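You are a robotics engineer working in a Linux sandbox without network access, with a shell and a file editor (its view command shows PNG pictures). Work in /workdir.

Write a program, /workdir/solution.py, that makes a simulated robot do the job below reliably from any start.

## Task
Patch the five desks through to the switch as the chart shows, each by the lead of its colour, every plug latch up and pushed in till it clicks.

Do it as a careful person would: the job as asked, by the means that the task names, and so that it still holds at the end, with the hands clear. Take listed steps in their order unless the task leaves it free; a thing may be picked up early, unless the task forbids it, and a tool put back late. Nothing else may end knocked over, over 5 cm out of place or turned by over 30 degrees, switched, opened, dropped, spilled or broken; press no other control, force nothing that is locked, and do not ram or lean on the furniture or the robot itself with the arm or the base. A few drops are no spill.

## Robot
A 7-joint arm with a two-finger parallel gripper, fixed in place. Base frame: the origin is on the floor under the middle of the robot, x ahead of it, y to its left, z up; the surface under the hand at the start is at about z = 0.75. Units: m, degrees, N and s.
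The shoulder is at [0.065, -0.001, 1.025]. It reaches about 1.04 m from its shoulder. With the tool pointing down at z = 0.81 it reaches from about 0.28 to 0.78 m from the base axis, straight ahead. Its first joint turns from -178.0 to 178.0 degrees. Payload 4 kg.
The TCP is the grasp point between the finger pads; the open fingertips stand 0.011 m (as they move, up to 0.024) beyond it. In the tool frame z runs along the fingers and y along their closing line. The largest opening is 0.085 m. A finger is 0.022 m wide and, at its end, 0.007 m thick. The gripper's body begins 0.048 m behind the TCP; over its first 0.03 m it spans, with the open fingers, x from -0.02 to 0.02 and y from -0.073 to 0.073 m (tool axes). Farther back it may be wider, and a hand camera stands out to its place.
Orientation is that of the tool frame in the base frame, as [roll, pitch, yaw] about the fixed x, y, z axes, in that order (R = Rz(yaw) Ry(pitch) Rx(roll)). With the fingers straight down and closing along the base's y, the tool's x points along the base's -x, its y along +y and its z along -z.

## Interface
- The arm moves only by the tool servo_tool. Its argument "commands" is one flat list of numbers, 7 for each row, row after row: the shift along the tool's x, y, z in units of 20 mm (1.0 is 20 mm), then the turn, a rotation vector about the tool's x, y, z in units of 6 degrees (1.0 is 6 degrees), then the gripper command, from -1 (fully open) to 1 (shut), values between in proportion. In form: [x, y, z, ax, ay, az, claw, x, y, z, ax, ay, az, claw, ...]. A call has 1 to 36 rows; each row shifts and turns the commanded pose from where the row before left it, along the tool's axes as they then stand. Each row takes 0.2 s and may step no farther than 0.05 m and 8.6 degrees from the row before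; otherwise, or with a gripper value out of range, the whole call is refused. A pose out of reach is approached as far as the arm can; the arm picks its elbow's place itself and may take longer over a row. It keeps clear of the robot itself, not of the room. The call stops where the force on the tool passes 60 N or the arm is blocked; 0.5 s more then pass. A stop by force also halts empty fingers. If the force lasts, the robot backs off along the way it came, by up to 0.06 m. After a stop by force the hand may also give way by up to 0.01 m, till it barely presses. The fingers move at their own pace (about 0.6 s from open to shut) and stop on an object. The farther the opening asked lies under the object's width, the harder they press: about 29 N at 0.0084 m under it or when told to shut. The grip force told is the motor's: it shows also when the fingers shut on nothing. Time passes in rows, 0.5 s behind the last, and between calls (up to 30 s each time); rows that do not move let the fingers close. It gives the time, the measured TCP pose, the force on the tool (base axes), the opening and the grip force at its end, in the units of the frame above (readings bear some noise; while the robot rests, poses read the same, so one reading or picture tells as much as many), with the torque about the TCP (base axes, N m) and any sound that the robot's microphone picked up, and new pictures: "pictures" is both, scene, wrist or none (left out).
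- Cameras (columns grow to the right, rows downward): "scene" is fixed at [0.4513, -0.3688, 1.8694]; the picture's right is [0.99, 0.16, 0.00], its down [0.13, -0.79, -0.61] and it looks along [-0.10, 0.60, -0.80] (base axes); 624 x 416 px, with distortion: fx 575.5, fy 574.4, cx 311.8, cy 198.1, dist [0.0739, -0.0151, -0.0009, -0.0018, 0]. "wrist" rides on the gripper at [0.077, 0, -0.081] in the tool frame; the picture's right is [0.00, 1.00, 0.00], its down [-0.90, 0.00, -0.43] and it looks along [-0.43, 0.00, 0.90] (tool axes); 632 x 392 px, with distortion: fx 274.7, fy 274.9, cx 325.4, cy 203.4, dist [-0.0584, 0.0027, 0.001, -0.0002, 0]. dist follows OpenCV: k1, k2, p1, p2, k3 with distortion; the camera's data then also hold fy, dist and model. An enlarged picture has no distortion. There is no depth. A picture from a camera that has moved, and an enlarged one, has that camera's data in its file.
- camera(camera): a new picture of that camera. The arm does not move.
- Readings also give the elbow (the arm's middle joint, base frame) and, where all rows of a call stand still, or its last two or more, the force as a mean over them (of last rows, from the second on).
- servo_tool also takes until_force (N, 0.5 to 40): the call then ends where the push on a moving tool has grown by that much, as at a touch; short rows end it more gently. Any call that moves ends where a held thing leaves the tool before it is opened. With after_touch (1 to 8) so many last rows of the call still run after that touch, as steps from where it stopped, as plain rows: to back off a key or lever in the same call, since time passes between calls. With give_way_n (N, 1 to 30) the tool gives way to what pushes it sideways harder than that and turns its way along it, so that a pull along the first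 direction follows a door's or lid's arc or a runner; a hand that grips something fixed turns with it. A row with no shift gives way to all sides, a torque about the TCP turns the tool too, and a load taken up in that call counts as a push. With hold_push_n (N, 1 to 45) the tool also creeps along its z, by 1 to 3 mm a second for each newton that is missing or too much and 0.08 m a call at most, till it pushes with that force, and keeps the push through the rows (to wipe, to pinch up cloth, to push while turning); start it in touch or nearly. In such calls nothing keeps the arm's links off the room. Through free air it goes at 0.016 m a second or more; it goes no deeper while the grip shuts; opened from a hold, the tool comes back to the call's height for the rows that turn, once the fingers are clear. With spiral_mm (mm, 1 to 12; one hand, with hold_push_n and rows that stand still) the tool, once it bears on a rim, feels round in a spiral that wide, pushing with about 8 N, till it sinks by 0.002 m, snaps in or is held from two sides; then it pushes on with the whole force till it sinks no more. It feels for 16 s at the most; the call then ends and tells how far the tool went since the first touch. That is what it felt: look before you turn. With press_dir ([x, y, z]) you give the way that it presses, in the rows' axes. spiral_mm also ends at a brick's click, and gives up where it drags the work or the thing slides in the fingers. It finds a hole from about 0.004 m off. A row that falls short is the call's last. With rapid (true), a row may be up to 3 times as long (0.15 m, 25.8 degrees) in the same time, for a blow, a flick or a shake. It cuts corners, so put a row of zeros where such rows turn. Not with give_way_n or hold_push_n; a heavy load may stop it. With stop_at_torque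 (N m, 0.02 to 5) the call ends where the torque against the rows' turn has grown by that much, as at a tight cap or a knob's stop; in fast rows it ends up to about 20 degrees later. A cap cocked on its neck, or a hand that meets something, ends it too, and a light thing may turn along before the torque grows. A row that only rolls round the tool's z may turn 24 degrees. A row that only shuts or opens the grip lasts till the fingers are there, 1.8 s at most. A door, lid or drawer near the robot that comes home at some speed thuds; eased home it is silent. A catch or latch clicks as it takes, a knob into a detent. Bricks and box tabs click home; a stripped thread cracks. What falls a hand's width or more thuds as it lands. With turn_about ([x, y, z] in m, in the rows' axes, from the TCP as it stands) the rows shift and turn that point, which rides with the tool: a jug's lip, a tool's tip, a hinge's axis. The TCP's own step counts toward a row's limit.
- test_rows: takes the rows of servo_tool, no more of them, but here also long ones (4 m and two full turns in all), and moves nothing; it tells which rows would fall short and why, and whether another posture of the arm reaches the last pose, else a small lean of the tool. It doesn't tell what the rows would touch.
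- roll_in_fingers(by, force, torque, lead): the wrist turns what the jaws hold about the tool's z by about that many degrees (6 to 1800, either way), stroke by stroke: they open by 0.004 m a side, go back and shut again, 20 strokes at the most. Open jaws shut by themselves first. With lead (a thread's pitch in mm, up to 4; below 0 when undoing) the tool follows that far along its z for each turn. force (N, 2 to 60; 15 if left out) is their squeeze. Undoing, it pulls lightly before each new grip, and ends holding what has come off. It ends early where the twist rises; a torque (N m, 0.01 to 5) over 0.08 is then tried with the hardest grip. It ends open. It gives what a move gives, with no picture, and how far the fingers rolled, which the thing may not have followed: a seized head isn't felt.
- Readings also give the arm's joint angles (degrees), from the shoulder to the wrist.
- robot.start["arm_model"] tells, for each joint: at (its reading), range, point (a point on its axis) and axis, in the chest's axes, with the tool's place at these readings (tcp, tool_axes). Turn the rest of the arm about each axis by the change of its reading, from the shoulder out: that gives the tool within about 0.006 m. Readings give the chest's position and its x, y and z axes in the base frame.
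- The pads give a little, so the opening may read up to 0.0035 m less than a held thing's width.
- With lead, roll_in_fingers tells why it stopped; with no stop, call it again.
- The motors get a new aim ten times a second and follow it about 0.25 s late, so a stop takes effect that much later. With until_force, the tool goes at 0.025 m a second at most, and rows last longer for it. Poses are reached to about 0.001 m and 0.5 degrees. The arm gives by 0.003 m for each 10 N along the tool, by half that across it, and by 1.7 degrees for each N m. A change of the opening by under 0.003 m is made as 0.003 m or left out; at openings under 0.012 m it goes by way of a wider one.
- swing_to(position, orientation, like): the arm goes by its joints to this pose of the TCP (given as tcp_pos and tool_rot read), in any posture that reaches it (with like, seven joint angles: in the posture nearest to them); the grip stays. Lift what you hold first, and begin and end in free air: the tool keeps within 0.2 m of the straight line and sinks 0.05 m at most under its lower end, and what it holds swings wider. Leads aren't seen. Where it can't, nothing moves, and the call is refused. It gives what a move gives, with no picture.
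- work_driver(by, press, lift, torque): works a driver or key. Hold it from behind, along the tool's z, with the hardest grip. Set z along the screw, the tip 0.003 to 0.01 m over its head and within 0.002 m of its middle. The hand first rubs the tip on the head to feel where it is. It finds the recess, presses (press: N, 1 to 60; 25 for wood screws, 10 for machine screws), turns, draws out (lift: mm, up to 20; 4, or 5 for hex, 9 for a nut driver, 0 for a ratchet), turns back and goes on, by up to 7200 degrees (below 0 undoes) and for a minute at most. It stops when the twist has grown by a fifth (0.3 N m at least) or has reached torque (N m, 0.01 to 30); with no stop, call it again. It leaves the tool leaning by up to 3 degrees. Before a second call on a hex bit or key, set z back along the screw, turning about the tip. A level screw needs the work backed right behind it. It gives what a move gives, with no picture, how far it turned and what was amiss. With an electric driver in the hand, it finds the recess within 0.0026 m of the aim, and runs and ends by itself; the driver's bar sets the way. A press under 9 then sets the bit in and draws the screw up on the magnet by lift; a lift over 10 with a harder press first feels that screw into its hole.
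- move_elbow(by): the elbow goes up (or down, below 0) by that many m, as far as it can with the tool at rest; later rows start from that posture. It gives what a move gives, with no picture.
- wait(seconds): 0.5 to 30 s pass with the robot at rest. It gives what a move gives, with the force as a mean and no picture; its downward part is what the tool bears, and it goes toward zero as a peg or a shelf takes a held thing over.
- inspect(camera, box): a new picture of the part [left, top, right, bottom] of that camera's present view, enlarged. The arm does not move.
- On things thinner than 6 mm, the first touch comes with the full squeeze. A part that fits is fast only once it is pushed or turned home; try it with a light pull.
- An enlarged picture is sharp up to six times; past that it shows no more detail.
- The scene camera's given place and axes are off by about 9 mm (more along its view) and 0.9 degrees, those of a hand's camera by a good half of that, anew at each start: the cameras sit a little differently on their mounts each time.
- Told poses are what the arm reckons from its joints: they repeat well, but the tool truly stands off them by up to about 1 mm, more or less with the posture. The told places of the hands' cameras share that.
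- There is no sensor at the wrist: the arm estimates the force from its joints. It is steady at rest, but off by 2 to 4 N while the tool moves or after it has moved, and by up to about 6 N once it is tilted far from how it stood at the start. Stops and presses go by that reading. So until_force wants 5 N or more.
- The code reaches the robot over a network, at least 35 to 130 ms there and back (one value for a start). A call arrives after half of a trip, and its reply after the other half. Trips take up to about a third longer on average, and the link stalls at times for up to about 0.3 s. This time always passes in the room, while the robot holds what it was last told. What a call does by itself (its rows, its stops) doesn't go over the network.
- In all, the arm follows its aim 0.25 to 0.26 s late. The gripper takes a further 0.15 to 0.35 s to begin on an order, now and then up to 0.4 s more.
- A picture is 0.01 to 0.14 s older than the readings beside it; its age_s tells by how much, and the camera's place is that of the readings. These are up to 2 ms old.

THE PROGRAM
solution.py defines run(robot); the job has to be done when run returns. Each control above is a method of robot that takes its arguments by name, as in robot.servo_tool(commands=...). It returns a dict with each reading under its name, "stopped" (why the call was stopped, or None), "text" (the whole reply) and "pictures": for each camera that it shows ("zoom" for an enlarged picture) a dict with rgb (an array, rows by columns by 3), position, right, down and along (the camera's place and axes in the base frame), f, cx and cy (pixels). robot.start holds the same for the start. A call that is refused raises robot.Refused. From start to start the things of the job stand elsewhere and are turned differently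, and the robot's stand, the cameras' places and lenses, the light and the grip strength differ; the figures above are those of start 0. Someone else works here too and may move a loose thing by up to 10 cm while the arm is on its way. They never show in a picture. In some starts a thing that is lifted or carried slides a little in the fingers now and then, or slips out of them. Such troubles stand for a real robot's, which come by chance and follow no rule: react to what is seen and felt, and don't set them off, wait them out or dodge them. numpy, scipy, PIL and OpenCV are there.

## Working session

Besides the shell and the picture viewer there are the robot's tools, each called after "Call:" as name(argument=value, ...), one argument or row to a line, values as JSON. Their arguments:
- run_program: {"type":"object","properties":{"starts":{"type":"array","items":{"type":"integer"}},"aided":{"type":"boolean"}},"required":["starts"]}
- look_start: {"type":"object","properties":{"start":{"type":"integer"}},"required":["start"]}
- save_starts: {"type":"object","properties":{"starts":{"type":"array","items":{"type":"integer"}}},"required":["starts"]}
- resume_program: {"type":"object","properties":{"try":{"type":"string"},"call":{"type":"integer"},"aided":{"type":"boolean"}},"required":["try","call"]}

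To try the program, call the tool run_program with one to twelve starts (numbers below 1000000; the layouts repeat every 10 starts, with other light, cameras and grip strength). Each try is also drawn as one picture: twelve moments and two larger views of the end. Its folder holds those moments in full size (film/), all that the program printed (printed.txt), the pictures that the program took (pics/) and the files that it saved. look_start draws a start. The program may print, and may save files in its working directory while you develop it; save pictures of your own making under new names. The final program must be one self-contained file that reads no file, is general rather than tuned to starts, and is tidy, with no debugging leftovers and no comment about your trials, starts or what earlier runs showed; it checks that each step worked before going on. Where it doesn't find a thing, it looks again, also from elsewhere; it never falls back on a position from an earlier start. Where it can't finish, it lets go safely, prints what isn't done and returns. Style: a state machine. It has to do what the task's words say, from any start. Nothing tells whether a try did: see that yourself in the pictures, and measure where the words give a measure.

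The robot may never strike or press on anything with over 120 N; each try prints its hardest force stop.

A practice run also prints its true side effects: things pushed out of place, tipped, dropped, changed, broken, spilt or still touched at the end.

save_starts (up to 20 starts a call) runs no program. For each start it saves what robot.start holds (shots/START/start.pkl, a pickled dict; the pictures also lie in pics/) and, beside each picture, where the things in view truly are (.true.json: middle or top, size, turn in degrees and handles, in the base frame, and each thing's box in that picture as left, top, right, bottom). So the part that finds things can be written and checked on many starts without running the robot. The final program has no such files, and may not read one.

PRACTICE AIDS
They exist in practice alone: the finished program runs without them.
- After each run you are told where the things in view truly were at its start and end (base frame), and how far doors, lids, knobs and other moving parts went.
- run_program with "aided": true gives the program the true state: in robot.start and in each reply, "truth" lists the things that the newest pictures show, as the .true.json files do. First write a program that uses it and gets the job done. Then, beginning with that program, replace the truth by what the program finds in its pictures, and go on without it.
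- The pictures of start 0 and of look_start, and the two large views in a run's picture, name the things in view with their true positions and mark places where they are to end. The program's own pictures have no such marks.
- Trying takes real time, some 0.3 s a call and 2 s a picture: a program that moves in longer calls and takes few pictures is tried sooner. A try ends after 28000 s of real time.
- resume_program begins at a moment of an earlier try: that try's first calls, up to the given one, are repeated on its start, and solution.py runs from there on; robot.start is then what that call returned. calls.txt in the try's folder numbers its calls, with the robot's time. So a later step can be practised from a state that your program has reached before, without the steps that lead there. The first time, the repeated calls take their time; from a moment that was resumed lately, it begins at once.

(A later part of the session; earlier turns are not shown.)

View /workdir/tmp/a.png

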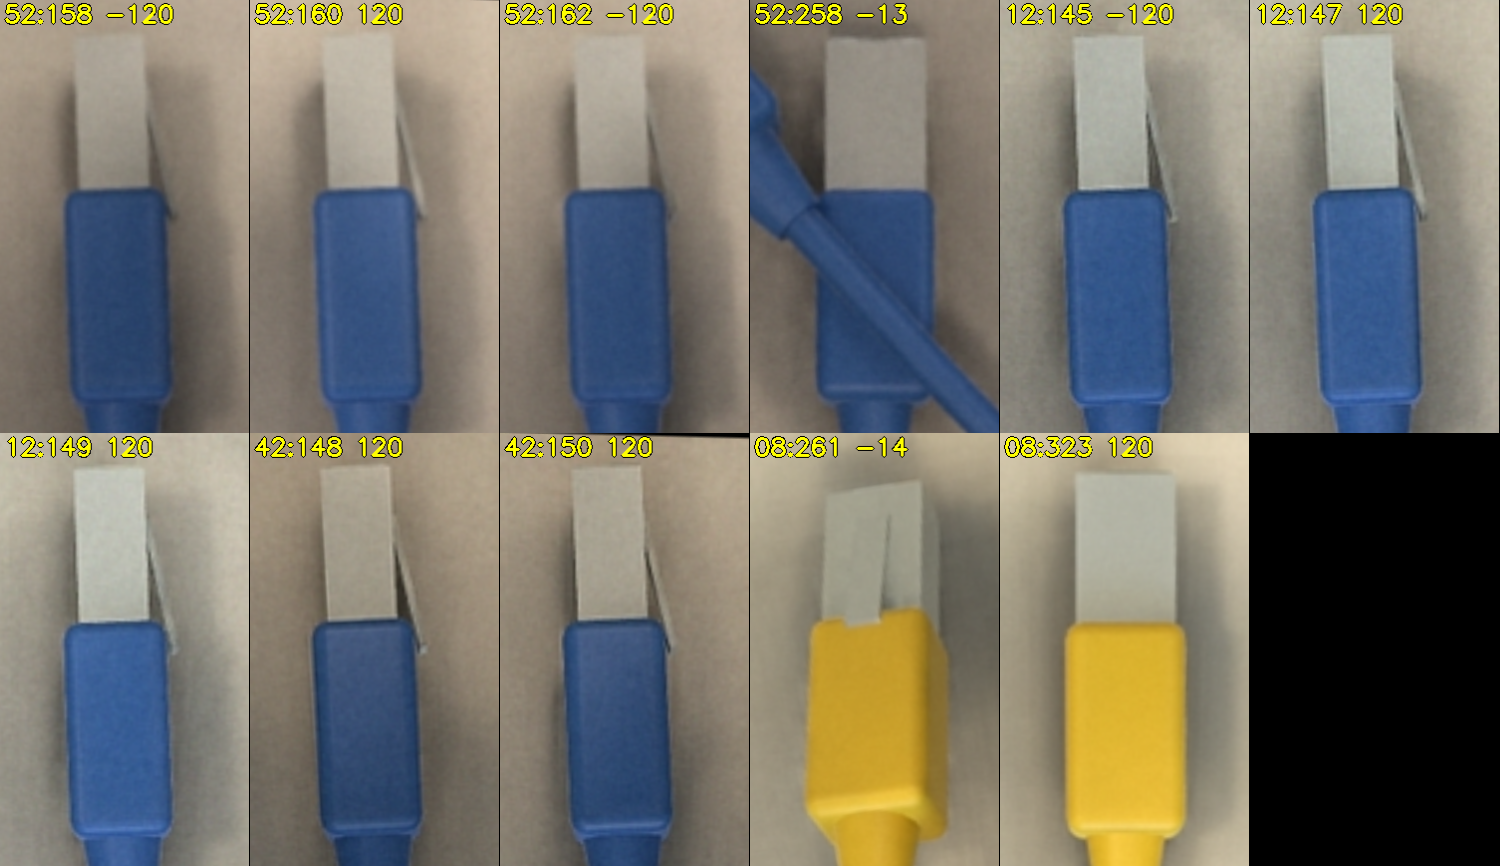

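```bash
cd /workdir && wc -l src/*.py && cat src/h_job.py
```

```text
    85 src/a_head.py
   134 src/b_arm.py
    78 src/c_cam.py
   186 src/d_box.py
   115 src/e_read.py
   351 src/f_plug.py
   394 src/g_grasp.py
   821 src/h_job.py
  2164 total
STANDOFF = 19 * MM
PLAY, UNLATCHED = 1.2 * MM, 2.5 * MM  # How far out a plug may seem when it is home, and when it surely isn't.
IN_FINGERS = np.array([0.8 * MM, 1 * MM, 2 * MM, 0.005, 0.1, 0.005])  # How far off a held plug may sit.
MAX_SURVEYS, MAX_ROUNDS, MAX_SHUNTS, MAX_HOISTS, MAX_PUSHES, MAX_FAULTS = 3, 50, 3, 4, 3, 8


class Caught(Exception):
    """A cable holds the hand."""


class State(Enum):
    SURVEY = auto()
    CALIBRATE = auto()
    READ = auto()
    CHOOSE = auto()
    SHUNT = auto()
    PICK = auto()
    HOIST = auto()
    LAY_OUT = auto()
    INSPECT = auto()
    GRIP = auto()
    LIFT = auto()
    CARRY = auto()
    ALIGN = auto()
    ENTER = auto()
    PUSH = auto()
    RELEASE = auto()
    TUG = auto()
    TOW = auto()
    REGRIP = auto()
    SET_DOWN = auto()
    PUT_BACK = auto()
    LET_GO = auto()
    TURN_OVER = auto()
    CHECK = auto()
    RETIRE = auto()
    DONE = auto()


@dataclass(eq=False)
class Socket:
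    """A jack that the chart wants filled."""
    lead: int
    box: Box
    index: int
    name: str
    filled: bool = False
    clicked: bool = False
    pushes: int = 0
    play: float = PLAY

    def seat(self):
        return Plug(self.lead, self.box.port(self.index, back=SEATED - NOSE[0]), self.box.axes)

    @property
    def lean(self):
        """How the hand has to lean to push a plug in here."""
        return lean_for(self.box.port(self.index, 50 * MM), self.box.heading)

    def vacate(self):
        self.filled, self.clicked, self.pushes, self.play = False, False, 0, PLAY


class Job:
    def __init__(self, robot):
        self.robot = robot
        self.arm = Arm(robot)
        self.eye = Eye(robot, self.arm)
        self.boxes, self.views, self.sockets, self.snags = [], [], [], []
        self.surveys, self.rounds, self.searches, self.faults = 0, 0, 0, 0
        self.chosen = None
        self.tries, self.shunts, self.hoists, self.laid_out = Counter(), Counter(), Counter(), set()
        self.over, self.turnings, self.tows = defaultdict(set), defaultdict(list), defaultdict(list)

    def run(self):
        state = State.SURVEY
        while state is not State.DONE:
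            try:
                state = self.step(state)
            except Exception as trouble:
                state = self.recover(state, trouble)
        if not self.sockets:
            print("Not done: the boxes or the chart could not be made out.")
        for socket in self.sockets:
            if not socket.filled:
                print("Not done:", socket.name)

    def step(self, state):
        return getattr(self, state.name.lower())()

    def recover(self, state, trouble):
        """After a refused call or a picture that made no sense: lets go safely and starts afresh."""
        print(f"{state.name} was given up: {trouble!r}")
        self.faults += 1
        self.arm.aim_here()
        if state is State.RETIRE:
            return State.DONE
        if self.chosen:
            self.snags.append(self.chosen)
        if state in (State.LIFT, State.CARRY, State.ALIGN, State.TURN_OVER):
            return State.SET_DOWN
        return State.LET_GO

    # Finding the boxes and reading the chart.

    def survey(self):
        """Sweeps the table for the two boxes; each further sweep looks from elsewhere."""
        self.surveys += 1
        if self.surveys > MAX_SURVEYS:
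            return State.RETIRE
        self.arm.open_to(OPEN)
        if self.arm.joints[5] > 0 or self.surveys > 1:
            self.arm.reset_posture()
        self.boxes, self.views = [], []
        start = bearing(self.arm.pos - SHOULDER)
        reach, lean, distance = ((0.6, 15, 0.38), (0.7, 25, 0.42), (0.5, 5, 0.4))[self.surveys - 1]
        for azimuth in sorted(range(-35 - 10 * self.surveys, 96 + 10 * self.surveys, 30), key=lambda a: abs(a - start)):
            self.eye.face(SHOULDER * [1, 1, 0] + level_axes(azimuth) @ [reach, 0, TABLE_Z + BOX_HEIGHT], azimuth, lean, distance)
            for box in find_boxes(self.eye.shoot()):
                if all(np.linalg.norm(box.foot - other.foot) > 0.1 for other in self.boxes):
                    self.boxes.append(box)
            if len(self.boxes) == 2:
                self.boxes.sort(key=lambda box: -bearing(box.foot))
                return State.CALIBRATE
        return State.SURVEY

    def calibrate(self):
        for k, turn, lean, distance, slant in [(0, 0, 25, 0.27, 15), (0, 80, 0, 0.28, 12), (0, -65, 5, 0.30, 12),
                                               (1, -90, 0, 0.28, 12), (1, 0, 30, 0.27, 15), (1, 60, 5, 0.30, 12)]:
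            box = self.boxes[k]
            self.eye.face(box.foot + UP * 45 * MM, box.heading + turn + 5 * (self.surveys - 1), lean, distance, slant)
            view = self.eye.shoot(box.marks(), 20)
            self.views.append((view, bright_quads(view)))
            self.eye.mount, self.boxes, counts, miss = calibrate(self.views, self.boxes, self.eye.mount)
        self.say("calibrated", counts, miss)
        return State.READ if min(counts) >= 2 * PORTS and miss < 0.6 else State.SURVEY

    def read(self):
        """Reads the labels and the chart, from one place after another, till they agree."""
        bench = self.bench = Bench(self.boxes)
        views = [view for view, _ in self.views]
        self.stand_back()
        white = bench.survey_table(self.eye.shoot())
        ahead, left, _ = bench.axes.T
        for side, lean, distance in ((0, 40, 0.42), (0.03, 50, 0.42), (-0.06, 45, 0.4), (0, 35, 0.48)):
            for box in self.boxes:
                box.names = read_labels(views, box)
            middle = bench.spot(0.17, side, 0.14)
            self.eye.face(middle, bench.heading, lean, distance)
            rows = read_chart(self.eye.shoot(rectangle(middle, left * 0.2, ahead * 0.06 + UP * 0.12)), white, self.boxes)
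            self.say("chart", bench.depth, [(a, round(b), c) for a, b, c in rows])
            self.sockets = self.sockets_for(rows)
            if self.sockets:
                self.palette = Palette(white, [hue for _, hue, _ in rows])
                return State.CHOOSE
            for box in self.boxes:
                self.eye.face(box.port(2.5, BOX_HEIGHT, LABEL_BACK), box.heading, lean - 30, 0.28)
                views.append(self.eye.shoot(box.marks(), 20))
        return State.SURVEY

    def sockets_for(self, rows):
        """The jacks that the chart's rows name; none unless each row joins one box to the other."""
        names = [name for desk, _, port in rows for name in (desk, port)]
        if len(rows) != LEADS or None in names or len(set(names)) < len(names):
            return []
        for boxes in (self.boxes, self.boxes[::-1]):
            if all(box.names.count(name) == 1 for box, name in zip(boxes * LEADS, names)):
                return [Socket(lead, box, box.names.index(name), f"{colour_name(hue)} lead in {name}")
                        for lead, (desk, hue, port) in enumerate(rows) for box, name in zip(boxes, (desk, port))]
        return []

    # Choosing a plug.

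    def withdraw(self, to, heading, lean):
        """Moves the empty hand away from its work, feeling for a cable that has caught on a finger."""
        guard = {"until_force": 11} if len(self.seated()) > 1 else {}
        for _ in range(3):
            arrived = self.arm.travel(to, heading, lean, **guard)
            if not self.arm.stopped:
                return arrived
            self.unhook()
        raise Caught

    def unhook(self):
        """Opens wide and passes over the jacks: there the cable's own pull draws it off the finger."""
        arm, bench = self.arm, self.bench
        side = np.clip(bench.aside(arm.aim), -0.1, 0.1)
        self.say("unhook", (arm.aim - bench.middle) @ bench.axes / MM, arm.force @ bench.axes)
        arm.line(bench.spot(-0.06, side, 0.11), until_force=20)
        if arm.pos[2] > bench.table + 0.08:
            arm.open_to(FULL_GAP)
            arm.line(bench.spot(0.02, side, 0.11), until_force=20)
            arm.line(bench.above(arm.aim, 0.28), until_force=11)
            arm.open_to(OPEN)

    def stand_back(self, side=0.0):
        """Takes the hand high above the table, from where the camera sees all of it."""
        arm, bench = self.arm, self.bench
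        pose = within_reach(bench.spot(-0.165, side, 0.35), bench.heading, -6), bench.heading, -6
        if arm.aim[2] < bench.table + 0.125:
            self.withdraw(bench.above(arm.aim, 0.13), arm.heading, arm.lean)
        if not self.withdraw(*pose) or abs(arm.joints[2]) > 120 or arm.joints[5] > 0:
            arm.reset_posture()
            arm.travel(*pose)
        if abs(arm.joints[2]) > 70:
            arm.raise_elbow()

    def seated(self):
        return [socket.seat() for socket in self.sockets if socket.filled]

    def anchor(self, lead):
        """The lead's plug that is in its jack already, or None."""
        return next((plug for plug in self.seated() if plug.lead == lead), None)

    def overview(self, leads):
        """Maps the table and finds the loose plugs of these leads.  Where a cable runs out of sight,
        it looks from that side, too."""
        def picture(left):
            return self.eye.shoot(rectangle(bench.spot(-0.15, left), bench.axes[:, 1] * 0.14, bench.axes[:, 0] * 0.16))

        def find_plugs():
            self.plan = Plan(views, self.palette, bench, self.seated(), bench.spot(-0.15, side), bench.axes, (0.24, 0.62), MM)
            return {lead: self.plan.loose_plugs(lead) for lead in leads}

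        bench, side = self.bench, (0, 0.15, -0.15)[self.searches % 3]
        self.stand_back(side)
        views = [picture(side + 0.12), picture(side - 0.12), self.eye.shoot()]
        loose = find_plugs()
        lost = [bench.aside(plug.cable[-1]) for plugs in loose.values() for plug in plugs if len(plug.cable) * LINK < 0.58 * CABLE_LENGTH]
        for flank in {np.sign(left) for left in lost if abs(left) > 0.36}:
            self.stand_back(flank * 0.24)
            views.insert(2, picture(flank * 0.47))
        return find_plugs() if len(views) > 3 else loose

    def failures(self, plug):
        """How often the plug has been tried in vain where it lies now.  Out of reach counts as once."""
        out_of_reach = not can_reach(plug.pos, plug.heading) or self.bench.to_edge(plug.pos) < 0
        tries = sum(old.lead == plug.lead and np.linalg.norm(old.pos - plug.pos) < 15 * MM for old in self.snags)
        return 2 * tries + 1 if out_of_reach else tries

    def snag(self, state):
        self.snags.append(self.chosen)
        return state

    def sidings(self, lead, plugs):
        """Where the lead may wait: first where it lies, then where it can be drawn to."""
        poor = sum(6 * bool(hemmed_in(self.plan, plug.pos, plug.heading) or self.failures(plug)) for plug in plugs)
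        sidings = [Siding(outline_of(plugs), poor)]
        if len(plugs) == 2 and self.shunts[lead] < MAX_SHUNTS:
            burden = set.union(*map(self.plan.on_top, plugs)) - {HIDDEN}
            for siding in plan_sidings(self.plan, plugs, [plug for plug in self.loose if plug.lead != lead]):
                siding.cost += 5 * len(burden) + 1.5 * self.shunts[lead]
                sidings.append(siding)
        return sidings

    def schedule(self, loose):
        """The order in which the leads get least in each other's way, and for each lead the places
        where it may wait, the best first."""
        def arrange(order):
            own, chosen = {}, {}
            for k, lead in enumerate(order):
                exposed = np.linalg.norm([exposures[first, lead] for first in order[:k]], axis=0).sum(-1) if k else 0
                own[lead] = efforts[lead] + exposed + 8 * k * bool(self.anchor(lead) or lead in self.laid_out) - 12 * k * (self.tries[lead] // 6)
                chosen[lead] = own[lead].argmin()
            costs = dict(own)
            for k, lead in 2 * list(enumerate(order)):
                costs[lead] = (own[lead] + sum(jostles[first, lead][chosen[first]] for first in order[:k])
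                               + sum(jostles[lead, later][:, chosen[later]] for later in order[k + 1:]))
                chosen[lead] = costs[lead].argmin()
            return (sum(own[lead][chosen[lead]] for lead in order)
                    + sum(jostles[first, later][chosen[first], chosen[later]] for first, later in combinations(order, 2))), costs

        sidings = {lead: self.sidings(lead, plugs) for lead, plugs in loose.items()}
        efforts = {lead: np.array([siding.cost for siding in sidings[lead]], float) for lead in loose}
        exposures, jostles = {}, {}
        for first, later in permutations(loose, 2):
            seats = [socket.seat() for socket in self.sockets if socket.lead == first]
            weight = 1 + any(brink(self.bench, plug) is not None for plug in loose[later])
            woven = any(later in self.over[lead] for lead in self.over[later])
            exposures[first, later] = weight * exposure(self.bench, seats, np.array([siding.outline[:2] for siding in sidings[later]]), woven)
            jostles[first, later] = jostling(sidings[first], sidings[later], later in self.over[first])
        nearest_first = sorted(loose, key=lambda lead: min(self.bench.room(plug.pos) for plug in loose[lead]))
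        _, costs = min(map(arrange, permutations(nearest_first)), key=lambda arrangement: arrangement[0])
        self.say("order", tuple(costs), [round(float(np.min(c)), 1) for c in costs.values()], [round(float(c[0]), 1) for c in costs.values()], list(self.over.items()))
        return {lead: [sidings[lead][k] for k in np.argsort(cost)] for lead, cost in costs.items()}

    def choose(self):
        self.rounds += 1
        empty = [socket for socket in self.sockets if not socket.filled]
        if not empty or self.rounds > MAX_ROUNDS:
            return State.CHECK
        loose = self.overview({socket.lead for socket in empty})
        self.searches = 0 if all(loose.values()) else self.searches + 1
        loose = {lead: plugs for lead, plugs in loose.items() if plugs}
        if not loose:
            return State.CHOOSE
        self.loose, self.doubted = [plug for plugs in loose.values() for plug in plugs], []
        for lead, plugs in loose.items():
            # A crossing that was seen once counts for as long as the two leads touch.
            self.over[lead] = self.over[lead].union(*map(self.plan.on_top, plugs)) & self.plan.touching(lead) & set(loose)
        order = self.schedule(loose)
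        moves = [(lead, sidings[0]) for lead, sidings in order.items() if sidings[0].path and lead not in self.laid_out]
        if moves:
            self.move = min(moves, key=lambda move: (len(self.over[move[0]]), move[1].cost))
            return State.SHUNT
        # A lead that is woven into a half-patched one gets one end plugged in before it can be hauled away.
< truncated lines 317-541 >
...und_about(bench, self.ends, pos), arm.turn_to(*goal)
        self.say("detour", *[np.round((p - bench.middle) @ bench.axes[:, :2] / MM).astype(int).tolist() for p in points])
        self.lead_through([(point, arm.heading + turn * (k + 1) / len(points)) for k, point in enumerate(points)])
        for rise in (40 * MM, -20 * MM, None):
            if self.lead_through([goal], 18):
                break
            self.say("held back", (arm.aim - bench.middle) @ bench.axes / MM, arm.force @ bench.axes)
            if rise is None or arm.gap < BOOT[2]:
                return State.PUT_BACK
            # Cables that bind on each other come free when they are slackened and drawn on another line.
            back = bench.above(arm.aim - unit((pos - arm.aim) * [1, 1, 0]) * 0.05 - bench.axes[:, 0] * 0.03, HOVER + rise)
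            self.lead_through([(back, arm.heading)])
        if self.askew:
            return State.TURN_OVER
        if arm.line(pos, axes, step=0.015, rest=2):
            self.say("carried", arm.force @ socket.box.axes, arm.gap)
            return State.ALIGN
        return self.snag(State.SET_DOWN)

    # Plugging it in.

    def align(self):
        """Measures the plug in the fingers and the jack in one picture."""
        arm, box = self.arm, self.socket.box
        guess = self.in_hand()
        frame = rectangle(self.jack, box.axes[:, 1] * 13 * MM, UP * 15 * MM)
        view = self.eye.shoot(np.vstack([guess.hull(4 * MM), frame]))
        leads = self.palette.classify(view)
        for rough in (fit_plug(view, leads, guess, 2 * IN_FINGERS, reach=6 * MM), guess):
            nose = nose_tip(view, rough)
            if nose is not None:
                break
        plug = fit_plug(view, leads, guess, IN_FINGERS, nose=nose, start=rough)
        jack = locate_jack(view, box, self.socket.index)
        self.say("align", plug, (plug.pos - guess.pos) @ guess.axes / MM, nose is not None, jack is not None and (jack - self.jack) @ box.axes / MM, 0.0)
        if plug.score < 0.25 or not self.holds_plug():
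            return State.SET_DOWN
        pitch = Rotation.from_matrix(tool_axes(0) @ arm.axes.T @ plug.axes).as_rotvec(degrees=True)[1]
        self.held = arm.axes.T @ (plug.pos - arm.pos), tool_axes(0, pitch).T
        self.sight = arm.axes.T @ unit(plug.at(NOSE[0]) - view.pos)
        if jack is not None:
            self.jack = jack
        if abs(pitch - self.socket.lean) > 17 or not hand_is_clear(self.plan, *self.pose_at(SEATED - 4 * MM), arm.gap, 0):
            return State.SET_DOWN
        return State.ENTER

    def enter(self):
        """Brings the nose into the jack's mouth."""
        arm, ahead = self.arm, self.socket.box.axes[:, 0]
        arm.heard = ""
        arm.line(*self.pose_at(-5 * MM), step=6 * MM)
        arm.touch(ahead * (SEATED + 8 * MM), 8)
        met = self.depth()
        self.say("met", met)
        if self.holds_plug() and met < 3 * MM:
            self.misses += 1
            if self.misses == 1 and -10 * MM < met < -1.2 * MM:
                # The picture gave the nose's line of sight; the touch tells how far along it the nose is.
                self.held = self.held[0] - self.sight * met / (arm.axes @ self.sight @ ahead), self.held[1]
                arm.line(arm.aim - ahead * 5 * MM, rest=0)
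                return State.ENTER
            arm.press(ahead, 15, 10, spiral_mm=3)
            self.say("spiral", self.depth())
            if self.depth() > 3 * MM:
                self.square_up()
        if self.holds_plug() and self.depth() > 2.5 * MM:
            return State.PUSH
        arm.line(*self.pose_at(-STANDOFF), step=8 * MM, rest=2)
        return State.ALIGN if self.misses < 4 and self.holds_plug() else State.SET_DOWN

    def square_up(self):
        """Feeling for the mouth leaves the plug askew: turns it square about its nose."""
        depth = self.depth()
        self.jack = self.in_hand().at(NOSE[0]) - self.socket.box.axes[:, 0] * depth
        self.arm.line(*self.pose_at(depth - 0.5 * MM))

    def push(self):
        """Presses harder and harder till the latch clicks, then once more to the stop."""
        arm, socket = self.arm, self.socket
        ahead = socket.box.axes[:, 0]
        for force in (17, 24, 31, 38, 45)[:5 if socket.pushes and not socket.clicked else 4]:
            arm.press(ahead, force, 9)
            self.say("pressed", force, self.depth(), arm.force @ socket.box.axes, arm.heard)
            if "snap" in arm.heard:
                arm.press(ahead, force, 5)
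                break
        arm.relax(ahead)
        self.say("home", self.depth(), arm.force @ socket.box.axes)
        socket.pushes += 1
        return State.RELEASE if socket.clicked or "snap" in arm.heard or socket.pushes < MAX_PUSHES else State.TUG

    def tug(self):
        """A plug that gives no click either comes out again, or its latch holds after all."""
        if self.arm.line(*self.pose_at(-STANDOFF), step=4 * MM, until_force=20):
            self.socket.vacate()
            return State.SET_DOWN
        self.socket.clicked, self.socket.play = True, math.inf
        return State.PUSH if self.holds_plug() else State.RELEASE

    def release(self):
        arm, socket = self.arm, self.socket
        arm.open_to(OPEN)
        arm.line(arm.aim - socket.box.axes[:, 0] * 3 * MM + UP * 5 * MM, rest=0)
        socket.clicked |= "snap" in arm.heard
        self.withdraw(self.bench.above(arm.aim, HOVER), socket.box.heading, socket.lean)
        if self.judge(socket):
            return State.REGRIP
        if socket.filled:
            self.snags.clear()
        return State.CHOOSE

    def judge(self, socket):
        """Looks at the jack, up to three times, and notes whether it is done.  True if its plug
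        wants another push."""
        seat = socket.seat()
        for side, turn in ((0, 0), (25 * MM, 15), (-25 * MM, -15)):
            self.withdraw(*self.overlook(seat.at(0, side), socket.box.heading + turn))
            view = self.eye.shoot(seat.hull(12 * MM))
            leads = self.palette.classify(view)
            paint_hull(leads, view.project(block(seat.pos, seat.axes, [NOSE[0] - SEATED, -0.03, 8 * MM], [0.06, 0.03, 0.03])), BARE)
            # Behind the boot's front half the table shows, and the lead's other plug may lie there.
            paint_hull(leads, view.project(block(seat.pos, seat.axes, [-0.07, -0.03, 0], [-4 * MM, 0.03, 0])), LEADS)
            plug = fit_plug(view, leads, seat, np.array([6 * MM, 1.5 * MM, 0.3 * MM, 0.02, 0.03, 0.05]), reach=5 * MM)
            self.say("seat", plug, (plug.pos - seat.pos) @ seat.axes / MM, 0.0 if latch_roll(view, leads, plug) is None else 0.002)
            if plug.score > 0.26:
                break
        else:
            socket.vacate()
            return False
        self.socket, self.plug = socket, plug
        short = (seat.pos - plug.pos) @ seat.axes[:, 0]
        socket.clicked &= short < max(UNLATCHED, socket.play)
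        if socket.clicked:
            socket.filled = short < socket.play
            socket.play = max(PLAY, short + 0.8 * MM) if socket.filled else UNLATCHED
        else:
            socket.filled = short < 0.8 * MM and socket.pushes > 1 and latch_roll(view, leads, plug) is not None
        return not socket.filled

    def regrip(self):
        """Takes hold of a plug that sits in its jack, but not home."""
        arm, socket, plug = self.arm, self.socket, self.plug
        pos = plug.at(-5 * MM, 0, -4 * MM) - tool_axes(socket.box.heading, socket.lean)[:, 2] * TIP
        arm.heard = ""
        arm.travel(self.bench.above(pos, HOVER), socket.box.heading, socket.lean)
        if arm.line(pos, step=10 * MM, until_force=8):
            arm.open_to(0)
        if self.holds_plug():
            self.held = arm.axes.T @ (plug.pos - arm.pos), tool_axes(0, socket.lean).T
            self.jack = socket.box.port(socket.index)
            return State.PUSH
        socket.pushes += 1
        if socket.pushes <= MAX_PUSHES:
            return State.RELEASE
        arm.open_to(OPEN)
        return State.CHOOSE

    # Getting at plugs that lie badly.

    def hover_over(self, grasp):
        self.arm.rise_to(self.bench.table + HOVER)
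        self.arm.travel(self.bench.above(grasp.pos, HOVER), grasp.heading, grasp.lean)

    def pinch(self, grasp, spot):
        """Looks for the cable that was seen at this spot from afar, and grips it.  True if the
        fingers hold it, and it alone."""
        self.hover_over(grasp)
        view, (ahead, left, _), across = self.eye.shoot(), level_axes(grasp.heading).T, np.arange(-25, 25, 0.5) * MM
        shift = self.plan.parallax(spot)
        line = grid(self.bench.above(spot + shift, CABLE_WIDTH / 2), left, across, ahead, np.zeros(1))
        leads = self.palette.classify(view)
        own = leads == self.plug.lead
        seen, foreign = (across[view.sample(line, np.float32(mask))[0] > 0.5] for mask in (own, (leads >= 0) & ~own))
        if not len(seen):
            return False
        middle = seen[np.abs(seen - min(seen, key=abs)) < 1.2 * CABLE_WIDTH].mean()
        shift += left * middle
        height = self.come_down(replace(grasp, pos=grasp.pos + shift))
        if abs(height) < 5.5 * MM:
            # With another cable between the fingers, they shut above that one.
            stacked = (np.abs(foreign - middle) < grasp.gap / 2).sum() > 3
            self.arm.line(self.arm.aim + UP * (0.6 * MM + stacked * max(0, 4 * MM - height)), rest=0)
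            self.arm.open_to(0)
        self.say("touched", height, "shut", self.arm.gap, shift @ left)
        return 0.55 < self.arm.gap / CABLE_WIDTH < 1.5

    def tow(self):
        """Draws a plug that the fingers can't get at into the open by its cable."""
        arm, earlier = self.arm, self.tows[self.plug.lead]
        vain = [spot for pos, spot in earlier if np.linalg.norm(pos - self.plug.pos) < 25 * MM]
        if len(vain) % 2:
            self.plug.cable = other_way_round(self.plug.cable)
        tow = plan_tow(self.plan, self.plug, self.others, vain)
        self.say("tow", tow and ((tow[0].pos - self.bench.middle) @ self.bench.axes / MM, ("PULL", "SWING")[len(tow[2]) - 2], (tow[2][-1][0] - self.bench.middle) @ self.bench.axes / MM, round(tow[2][-1][1] - tow[0].heading)))
        if tow is None:
            return self.snag(State.CHOOSE)
        grasp, spot, path = tow
        earlier.append((self.plug.pos, spot))
        if self.pinch(grasp, spot):
            for to, heading in path:
                if not arm.travel(to, heading, step=10 * MM, spin=6, until_force=9):
                    break
            if hand_is_clear(self.plan, self.bench.above(arm.aim, TIP), arm.aim_axes, grasp.gap):
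                arm.touch(self.bench.above(arm.aim, TIP - 5 * MM) - arm.aim)
        arm.open_to(grasp.gap)
        return self.snag(State.CHOOSE)

    def free_place(self, heading, fronts, roll=0.0):
        """A clear bit of table near the hand and a heading near this one, to lay the held plug down with
        that roll.  `fronts` are the millimetres that it may lie in front of the boxes."""
        bench, near, anchor = self.bench, self.arm.aim, self.anchor(self.plug.lead)
        image = np.where(self.plan.leads == self.plug.lead, 0, clutter(self.plan, self.others))
        places = bench.spot(0, bench.aside(near), BOOT[2]) + patch(-np.array(fronts), range(-126, 127, 14)) @ bench.axes.T
        edge = brink(bench, self.chosen)

        def cost(pos, turned):
            if anchor:
                risk = 20 * (np.linalg.norm(pos - anchor.pos) > 0.8 * CABLE_LENGTH)
            else:
                # A lead that hangs over the edge mustn't be paid out any farther.
                risk = edge is not None and max(0, np.linalg.norm(self.chosen.pos - edge) + 0.05 - np.linalg.norm(pos - edge)) / (5 * MM)
            wrist = -WRIST * rolled_axes(turned, 0, roll)[:, 2]
            strain = max(0, wrist @ bench.axes[:, 0] - 0.1, wrist[:2] @ unit((pos - SHOULDER)[:2]) - 0.13, 0.3 - np.linalg.norm(pos + wrist - SHOULDER))
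            return (crowding(self.plan, image, pos, turned) + np.linalg.norm((pos - near)[:2]) / 0.08 + abs(turned - heading) / 50
                    + risk + strain / (5 * MM))

        return min(product(places, heading + np.arange(-80, 81, 20)), key=lambda place: cost(*place))

    def lay_down(self, pos, heading, roll=0.0):
        arm, height = self.arm, HOVER - 10 * MM
        arm.rise_to(self.bench.table + height)
        arm.travel(self.bench.above(pos, height), heading, arm.lean, step=0.02, spin=6, until_force=12)
        if arm.stopped:
            roll = 0
        axes = rolled_axes(arm.heading, arm.lean, roll)
        arm.line(arm.aim + (arm.aim_axes - axes) @ self.held[0], axes, until_force=15)
        arm.touch(-UP * (arm.aim[2] - self.bench.table))

    def set_down(self):
        """Lays the held plug on a free bit of table."""
        if self.arm.gap > 3 * MM:
            self.lay_down(*self.free_place(self.arm.heading, range(90, 190, 14)))
        return State.LET_GO

    def put_back(self):
        """Takes a plug whose cable is caught back to where it lay."""
        if self.arm.gap > 3 * MM:
            self.lay_down(self.grasp.pos, self.grasp.heading)
        return self.snag(State.LET_GO)

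    def let_go(self):
        if self.faults <= MAX_FAULTS + 1:
            self.arm.open_to(OPEN)
        if self.faults > MAX_FAULTS:
            return State.RETIRE
        return State.CHOOSE if self.sockets else State.SURVEY

    def turn_over(self):
        """Lays the held plug down on an edge, so that it tips toward latch up.  Upside down, it is
        rolled against the last time."""
        arm, rolls = self.arm, self.turnings[self.plug.lead]
        rolls.append(-math.copysign(60, rolls[-1] if rolls and self.askew == 180 else self.askew))
        self.say("turn", self.askew, rolls)
        self.lay_down(*self.free_place(arm.heading, (130, 145, 160), rolls[-1]), rolls[-1])
        arm.open_to(OPEN + 6 * MM)
        arm.line(arm.aim - arm.aim_axes[:, 2] * 30 * MM, step=6 * MM, until_force=11)
        arm.line(self.bench.above(arm.aim, HOVER), until_force=11)
        return State.CHOOSE if len(rolls) % 4 else self.snag(State.CHOOSE)

    # Finishing.

    def check(self):
        """A last look at every plug, as later work may have loosened one."""
        self.stand_back()
        for socket in sorted(self.sockets, key=lambda s: bearing(s.seat().pos)):
            if socket.filled and self.judge(socket) and self.rounds <= MAX_ROUNDS:
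                return State.REGRIP
        done = all(socket.filled for socket in self.sockets)
        return State.RETIRE if done or self.rounds > MAX_ROUNDS else State.CHOOSE

    def retire(self):
        if self.sockets:
            self.stand_back()
        return State.DONE

    def say(self, *what):
        pass


def run(robot):
    Job(robot).run()
```

```bash
cd /workdir && sed -n 315,545p src/h_job.py
```

```text
            self.pairs = list(zip(max(permutations(plugs), key=lambda pair: winding(*pair)), sockets))
        else:
            self.pairs = list(product(plugs, sockets))
        return State.PICK

    def shunt(self):
        """Sets the shut fingers down inside a lead's bend, and draws it to where the patched leads
        won't come to lie on its plugs."""
        arm, (lead, siding) = self.arm, self.move
        self.shunts[lead] += 1
        self.say("shunt", lead, (siding.path[0].pos - self.bench.middle) @ self.bench.axes / MM, (siding.path[-1].pos - self.bench.middle) @ self.bench.axes / MM, round(siding.path[-1].heading - siding.path[0].heading), round(siding.path[-1].lean), ((siding.outline[:2] - self.bench.middle) @ self.bench.axes[:, :2] / MM).ravel())
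        shift = self.plan.parallax(siding.path[0].pos)
        self.hover_over(siding.path[0])
        height = self.come_down(replace(siding.path[0], pos=siding.path[0].pos + shift))
        self.say("touched", height)
        if abs(height) < 2.5 * MM:
            path = siding.path + siding.path[-2:-1]
            arm.follow([(hook.pos + shift + UP * (height + 0.7 * MM), hook.axes) for hook in path], until_force=9)
        arm.line(arm.aim + UP * 40 * MM, step=10 * MM, until_force=11)
        arm.open_to(OPEN)
        return State.CHOOSE

    def pick(self):
        """Of the lead's plugs, the one that gives least trouble.  Else the one on the side of the
        boxes, as its cable needn't cross the other."""
        self.plug, self.socket = min(self.pairs, key=lambda pair: (
            self.failures(pair[0]), not pair[0].score, pair[0] in self.doubted, -self.bench.to_edge(pair[0].pos)))
        plug, lead = self.plug, self.plug.lead
        self.chosen, self.others = plug, [other for other in self.loose if other is not plug]
        self.ends = [plug, *(other for other in self.others if other.lead == lead)]
        self.pinned = bool(self.over[lead] or self.plan.on_top(plug, 0.1))
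        bend = find_bend(self.ends)
        # A bend that is dragged far pushes the other plug under the patched leads or off the table.
        dragged = bend and lead not in self.laid_out and drag_of(bend[0], self.socket.seat().pos) > 60 * MM
        overturned = all(end in self.doubted for end in self.ends)
        if bend and self.hoists[lead] < MAX_HOISTS and (dragged or overturned or self.failures(plug) and not self.over[lead]):
            self.hoisting = plan_hoist(self.plan, self.ends, [other for other in self.others if other.lead != lead],
                                       [socket.seat().pos for _, socket in self.pairs], overturned)
            self.say("hoist", round(drag_of(bend[0], self.socket.seat().pos) / MM), bool(self.hoisting) and (round(self.hoisting[0].lean), round(INFO[0], 1), np.round((INFO[1] - self.bench.middle) @ self.bench.axes[:, :2] / MM).astype(int).tolist(), round(INFO[2] - self.bench.heading)))
            if self.hoisting:
                return State.HOIST
        if self.failures(plug) % 2:
            return State.SHUNT if self.move else State.TOW
        return State.INSPECT

    def hoist(self):
        """Lifts a free lead off the table by its bend."""
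        arm, (grasp, spot, path, self.landing) = self.arm, self.hoisting
        self.hoists[self.plug.lead] += 1
        if self.pinch(grasp, spot):
            for stop in path:
                arm.travel(*stop, step=0.02, spin=6, until_force=9)
                if arm.stopped:
                    arm.line(self.bench.above(grasp.pos, HOVER), grasp.axes)
                    arm.touch(-UP * HOVER)
                    break
            else:
                return State.LAY_OUT
        arm.open_to(grasp.gap)
        return State.CHOOSE

    def sway(self):
        """How far behind the fingers the hoisted lead's plugs hang, once they are at rest."""
        arm, (ahead, left, _), back = self.arm, level_axes(self.arm.heading).T, np.arange(-130, 160, 2) * MM
        arm.line(arm.aim, rest=12)
        view = self.eye.shoot()
        level = grid(arm.aim - UP * CABLE_LENGTH / 2, -ahead, back, left, np.arange(-40, 41, 2) * MM)
        seen = view.sample(level, np.float32(self.palette.classify(view) == self.plug.lead)).max(0) > 0.5
        beyond = back[~ndimage.maximum_filter1d(seen, 11)]
        return min(beyond, default=back[-1]) - 45 * MM if seen[:5].any() else 0.0

    def lay_out(self):
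        """Lays the hoisted lead where each plug can be taken to its jack alone."""
        arm = self.arm
        for stop in ((within_reach(arm.aim), arm.heading), next(self.landing.path(self.bench))):
            arm.travel(*stop, step=0.02, spin=6)
        if arm.gap > CABLE_WIDTH / 3:
            sway = self.sway()
            self.say("sway", sway)
            *stops, last = self.landing.path(self.bench, sway)
            for stop in stops:
                arm.travel(*stop, step=0.02, spin=6)
            arm.travel(*last, step=0.02, spin=6, until_force=9)
            self.laid_out.add(self.plug.lead)
        arm.open_to(OPEN)
        return State.CHOOSE

    def overlook(self, point, heading):
        """The stance that has the camera above the point and a little behind it."""
        lean = lean_for(self.bench.above(point + level_axes(heading)[:, 0] * 45 * MM, HOVER + 15 * MM), heading)
        return self.eye.stance(point, heading, lean, (self.bench.table + 0.196 - point[2]) / math.cos(math.radians(10 + lean)), 10)

    def inspect(self):
        """A close look, and the choice of a grasp."""
        plug = self.plug
        self.arm.travel(*self.overlook(plug.pos, plug.heading))
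        view = self.eye.shoot(rectangle(plug.at(-15 * MM), plug.axes[:, 0] * 50 * MM, plug.axes[:, 1] * 50 * MM))
        near = Plan([view], self.palette, self.bench, self.seated(), plug.pos, plug.axes, (80 * MM, 60 * MM), 0.5 * MM)
        doubt, likeness = (10 * MM, 0.9) if plug.score else (25 * MM, 0.7)
        found = [p for p in near.search(plug.lead)
                 if np.linalg.norm(p.pos - plug.pos) < doubt and p.axes[:, 0] @ plug.axes[:, 0] > likeness]
        if not found:
            return self.snag(State.CHOOSE if plug.score else State.PICK)
        leads = self.palette.classify(view)
        self.plug = fit_plug(view, leads, found[0], np.array([3 * MM, 3 * MM, 1 * MM, 0.02, 0.03, 0.1]))
        self.plug.cable = plug.cable
        self.covered = is_covered(near, self.plug)
        self.roll = latch_roll(view, leads, self.plug)
        if self.roll is None:
            self.roll = latch_side(view, self.plug) * (10 if self.covered else 120)
        # The fingers square a plug that is a little askew.  Across its corners they jam, and try again rolled farther.
        off = self.roll if abs(self.roll) < 48 else self.roll - math.copysign(90, self.roll)
        tilt = 0 if self.covered or abs(self.roll) > 90 else max(abs(off) - 12, 0)
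        grasps = (plan_grasp(near, self.plug, self.others, self.socket.lean, math.copysign(tilt + more, off)) for more in (0, 20))
        self.grasps = list(takewhile(bool, grasps))
        self.say("near", self.plug, "notch", self.roll * MM, "covered", self.covered, self.grasps[0] if self.grasps else None)
        if not self.grasps or self.plug.score < 0.3:
            return self.snag(State.PICK)
        if off != self.roll and len(self.pairs) > 1 and plug not in self.doubted:
            self.doubted.append(plug)
            return State.PICK
        return State.GRIP

    # Picking it up.

    def come_down(self, grasp):
        """Lowers the open fingers till they touch.  Returns how far that is above the table."""
        arm = self.arm
        arm.open_to(grasp.gap)
        if (arm.line(self.bench.above(grasp.landing, HOVER), grasp.axes, rest=0)
                and arm.line(grasp.landing + UP * 40 * MM, step=20 * MM)):
            arm.touch(-UP * 52 * MM, 7)
        return arm.pos[2] - grasp.pos[2]

    def grip(self):
        self.grasp = self.grasps.pop(0)
        arm, plug, grasp = self.arm, self.plug, self.grasp
        height = self.come_down(grasp)
        self.say("touched", height)
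        if abs(height) > 6.5 * MM:
            return self.snag(State.CHOOSE)
        arm.line(grasp.pos + UP * (height + 0.8 * MM), step=6 * MM, until_force=10)
        if abs(grasp.roll) > 15:
            # The lower finger rises as it shuts: let it bear on the table.
            arm.line(arm.aim - UP * (0.8 + abs(grasp.roll) / 25) * MM)
        arm.open_to(0)
        if arm.gap > 2 * BOOT[1] + 2 * MM and height < 3 * MM and abs(grasp.roll) <= 15:
            # A cable lies beside the boot: grip above it.
            arm.open_to(grasp.gap)
            arm.line(arm.aim + UP * 4.7 * MM)
            arm.open_to(0)
        self.say("shut", arm.gap, (arm.pos - grasp.pos) @ plug.axes)
        on_its_side = abs(arm.gap - 2 * BOOT[2]) < 0.8 * MM
        if abs(arm.gap - 2 * BOOT[1]) > 1.2 * MM and not on_its_side:
            jammed = arm.gap > 2 * BOOT[1]
            arm.open_to(grasp.gap)
            return State.GRIP if jammed and self.grasps else self.snag(State.CHOOSE)
        local = arm.axes.T @ (self.bench.above(plug.pos, BOOT[2] + abs(arm.axes[2, 1]) * 5 * MM) - arm.pos)
        self.held = local * [1, 0, 1], tool_axes(0, self.socket.lean).T
        if self.covered or grasp.run_up:
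            back = arm.aim - plug.axes[:, 0] * 45 * MM + UP * 6 * MM
            if hand_is_clear(self.plan, back, arm.aim_axes, arm.gap):
                arm.line(back, step=10 * MM, rest=0)
        self.askew = min((90, -90) if on_its_side else (0, 180), key=lambda askew: abs(wrap(grasp.roll + askew - self.roll)))
        return State.LIFT

    def lead_through(self, stops, force=12):
        """Carries the plug through points and headings.  False if its cable holds it back."""
        for to, heading in stops:
            self.arm.travel(to, heading, self.socket.lean, step=0.02, spin=6, until_force=force)
            if self.arm.stopped:
                return False
        return True

    def lift(self):
        if not self.lead_through([(self.bench.above(self.arm.aim, HOVER), self.arm.heading)], 16) or self.arm.gap < BOOT[2]:
            return State.PUT_BACK
        # A half-patched lead has no twist where it lies as it will in the end: its plug is turned there.
        return State.TURN_OVER if self.askew and not self.anchor(self.plug.lead) else State.CARRY

    def in_hand(self):
        return Plug(self.plug.lead, self.arm.pos + self.arm.axes @ self.held[0], self.arm.axes @ self.held[1])

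    def holds_plug(self):
        return abs(self.arm.gap - 2 * BOOT[1]) < 3 * MM

    def pose_at(self, depth):
        """The tool's pose that has the held plug square to the jack, its tip that deep in it."""
        box = self.socket.box
        axes = box.axes @ self.held[1].T
        return self.jack + box.axes[:, 0] * (depth - NOSE[0]) - axes @ self.held[0], axes

    def depth(self):
        return (self.in_hand().at(NOSE[0]) - self.jack) @ self.socket.box.axes[:, 0]

    def arch_from(self, anchor):
        """Points and headings that lift a half-patched lead off the table and lay it down from above."""
        arm, box = self.arm, self.socket.box
        ahead, left, _ = box.axes.T
        span = (self.jack - anchor) @ left
        side, lifted = np.sign(span), self.bench.above(arm.aim, 0.25) - anchor
        last = anchor + left * (span + side * 0.07) - ahead * 0.09 + UP * 0.09
        turn = arm.turn_to(last, box.heading + side * 45)
        return [(anchor + lifted * min(1, 0.85 * CABLE_LENGTH / np.linalg.norm(lifted)), arm.heading),
                (anchor + left * side * 0.1 - ahead * 0.15 + UP * 0.38, arm.heading + turn / 2), (last, arm.heading + turn)]

    def carry(self):
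        arm, socket, bench = self.arm, self.socket, self.bench
        self.jack, self.misses = socket.box.port(socket.index), 0
        pos, axes = self.pose_at(-STANDOFF)
        anchor = self.anchor(socket.lead)
        self.say("pinned", self.pinned and bool(anchor))
        if anchor and not self.pinned and not self.lead_through(self.arch_from(anchor.at(TAIL))):
            # The cable runs under another after all: go on low.
            arm.line(bench.above(arm.aim, max(HOVER, arm.aim[2] - bench.table - 0.15)))
        goal = bench.above(pos, HOVER), socket.box.heading
        points, turn = round_about(bench, self.ends, pos), arm.turn_to(*goal)
        self.say("detour", *[np.round((p - bench.middle) @ bench.axes[:, :2] / MM).astype(int).tolist() for p in points])
        self.lead_through([(point, arm.heading + turn * (k + 1) / len(points)) for k, point in enumerate(points)])
        for rise in (40 * MM, -20 * MM, None):
            if self.lead_through([goal], 18):
                break
            self.say("held back", (arm.aim - bench.middle) @ bench.axes / MM, arm.force @ bench.axes)
            if rise is None or arm.gap < BOOT[2]:
                return State.PUT_BACK
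            # Cables that bind on each other come free when they are slackened and drawn on another line.
            back = bench.above(arm.aim - unit((pos - arm.aim) * [1, 1, 0]) * 0.05 - bench.axes[:, 0] * 0.03, HOVER + rise)
            self.lead_through([(back, arm.heading)])
        if self.askew:
            return State.TURN_OVER
        if arm.line(pos, axes, step=0.015, rest=2):
```

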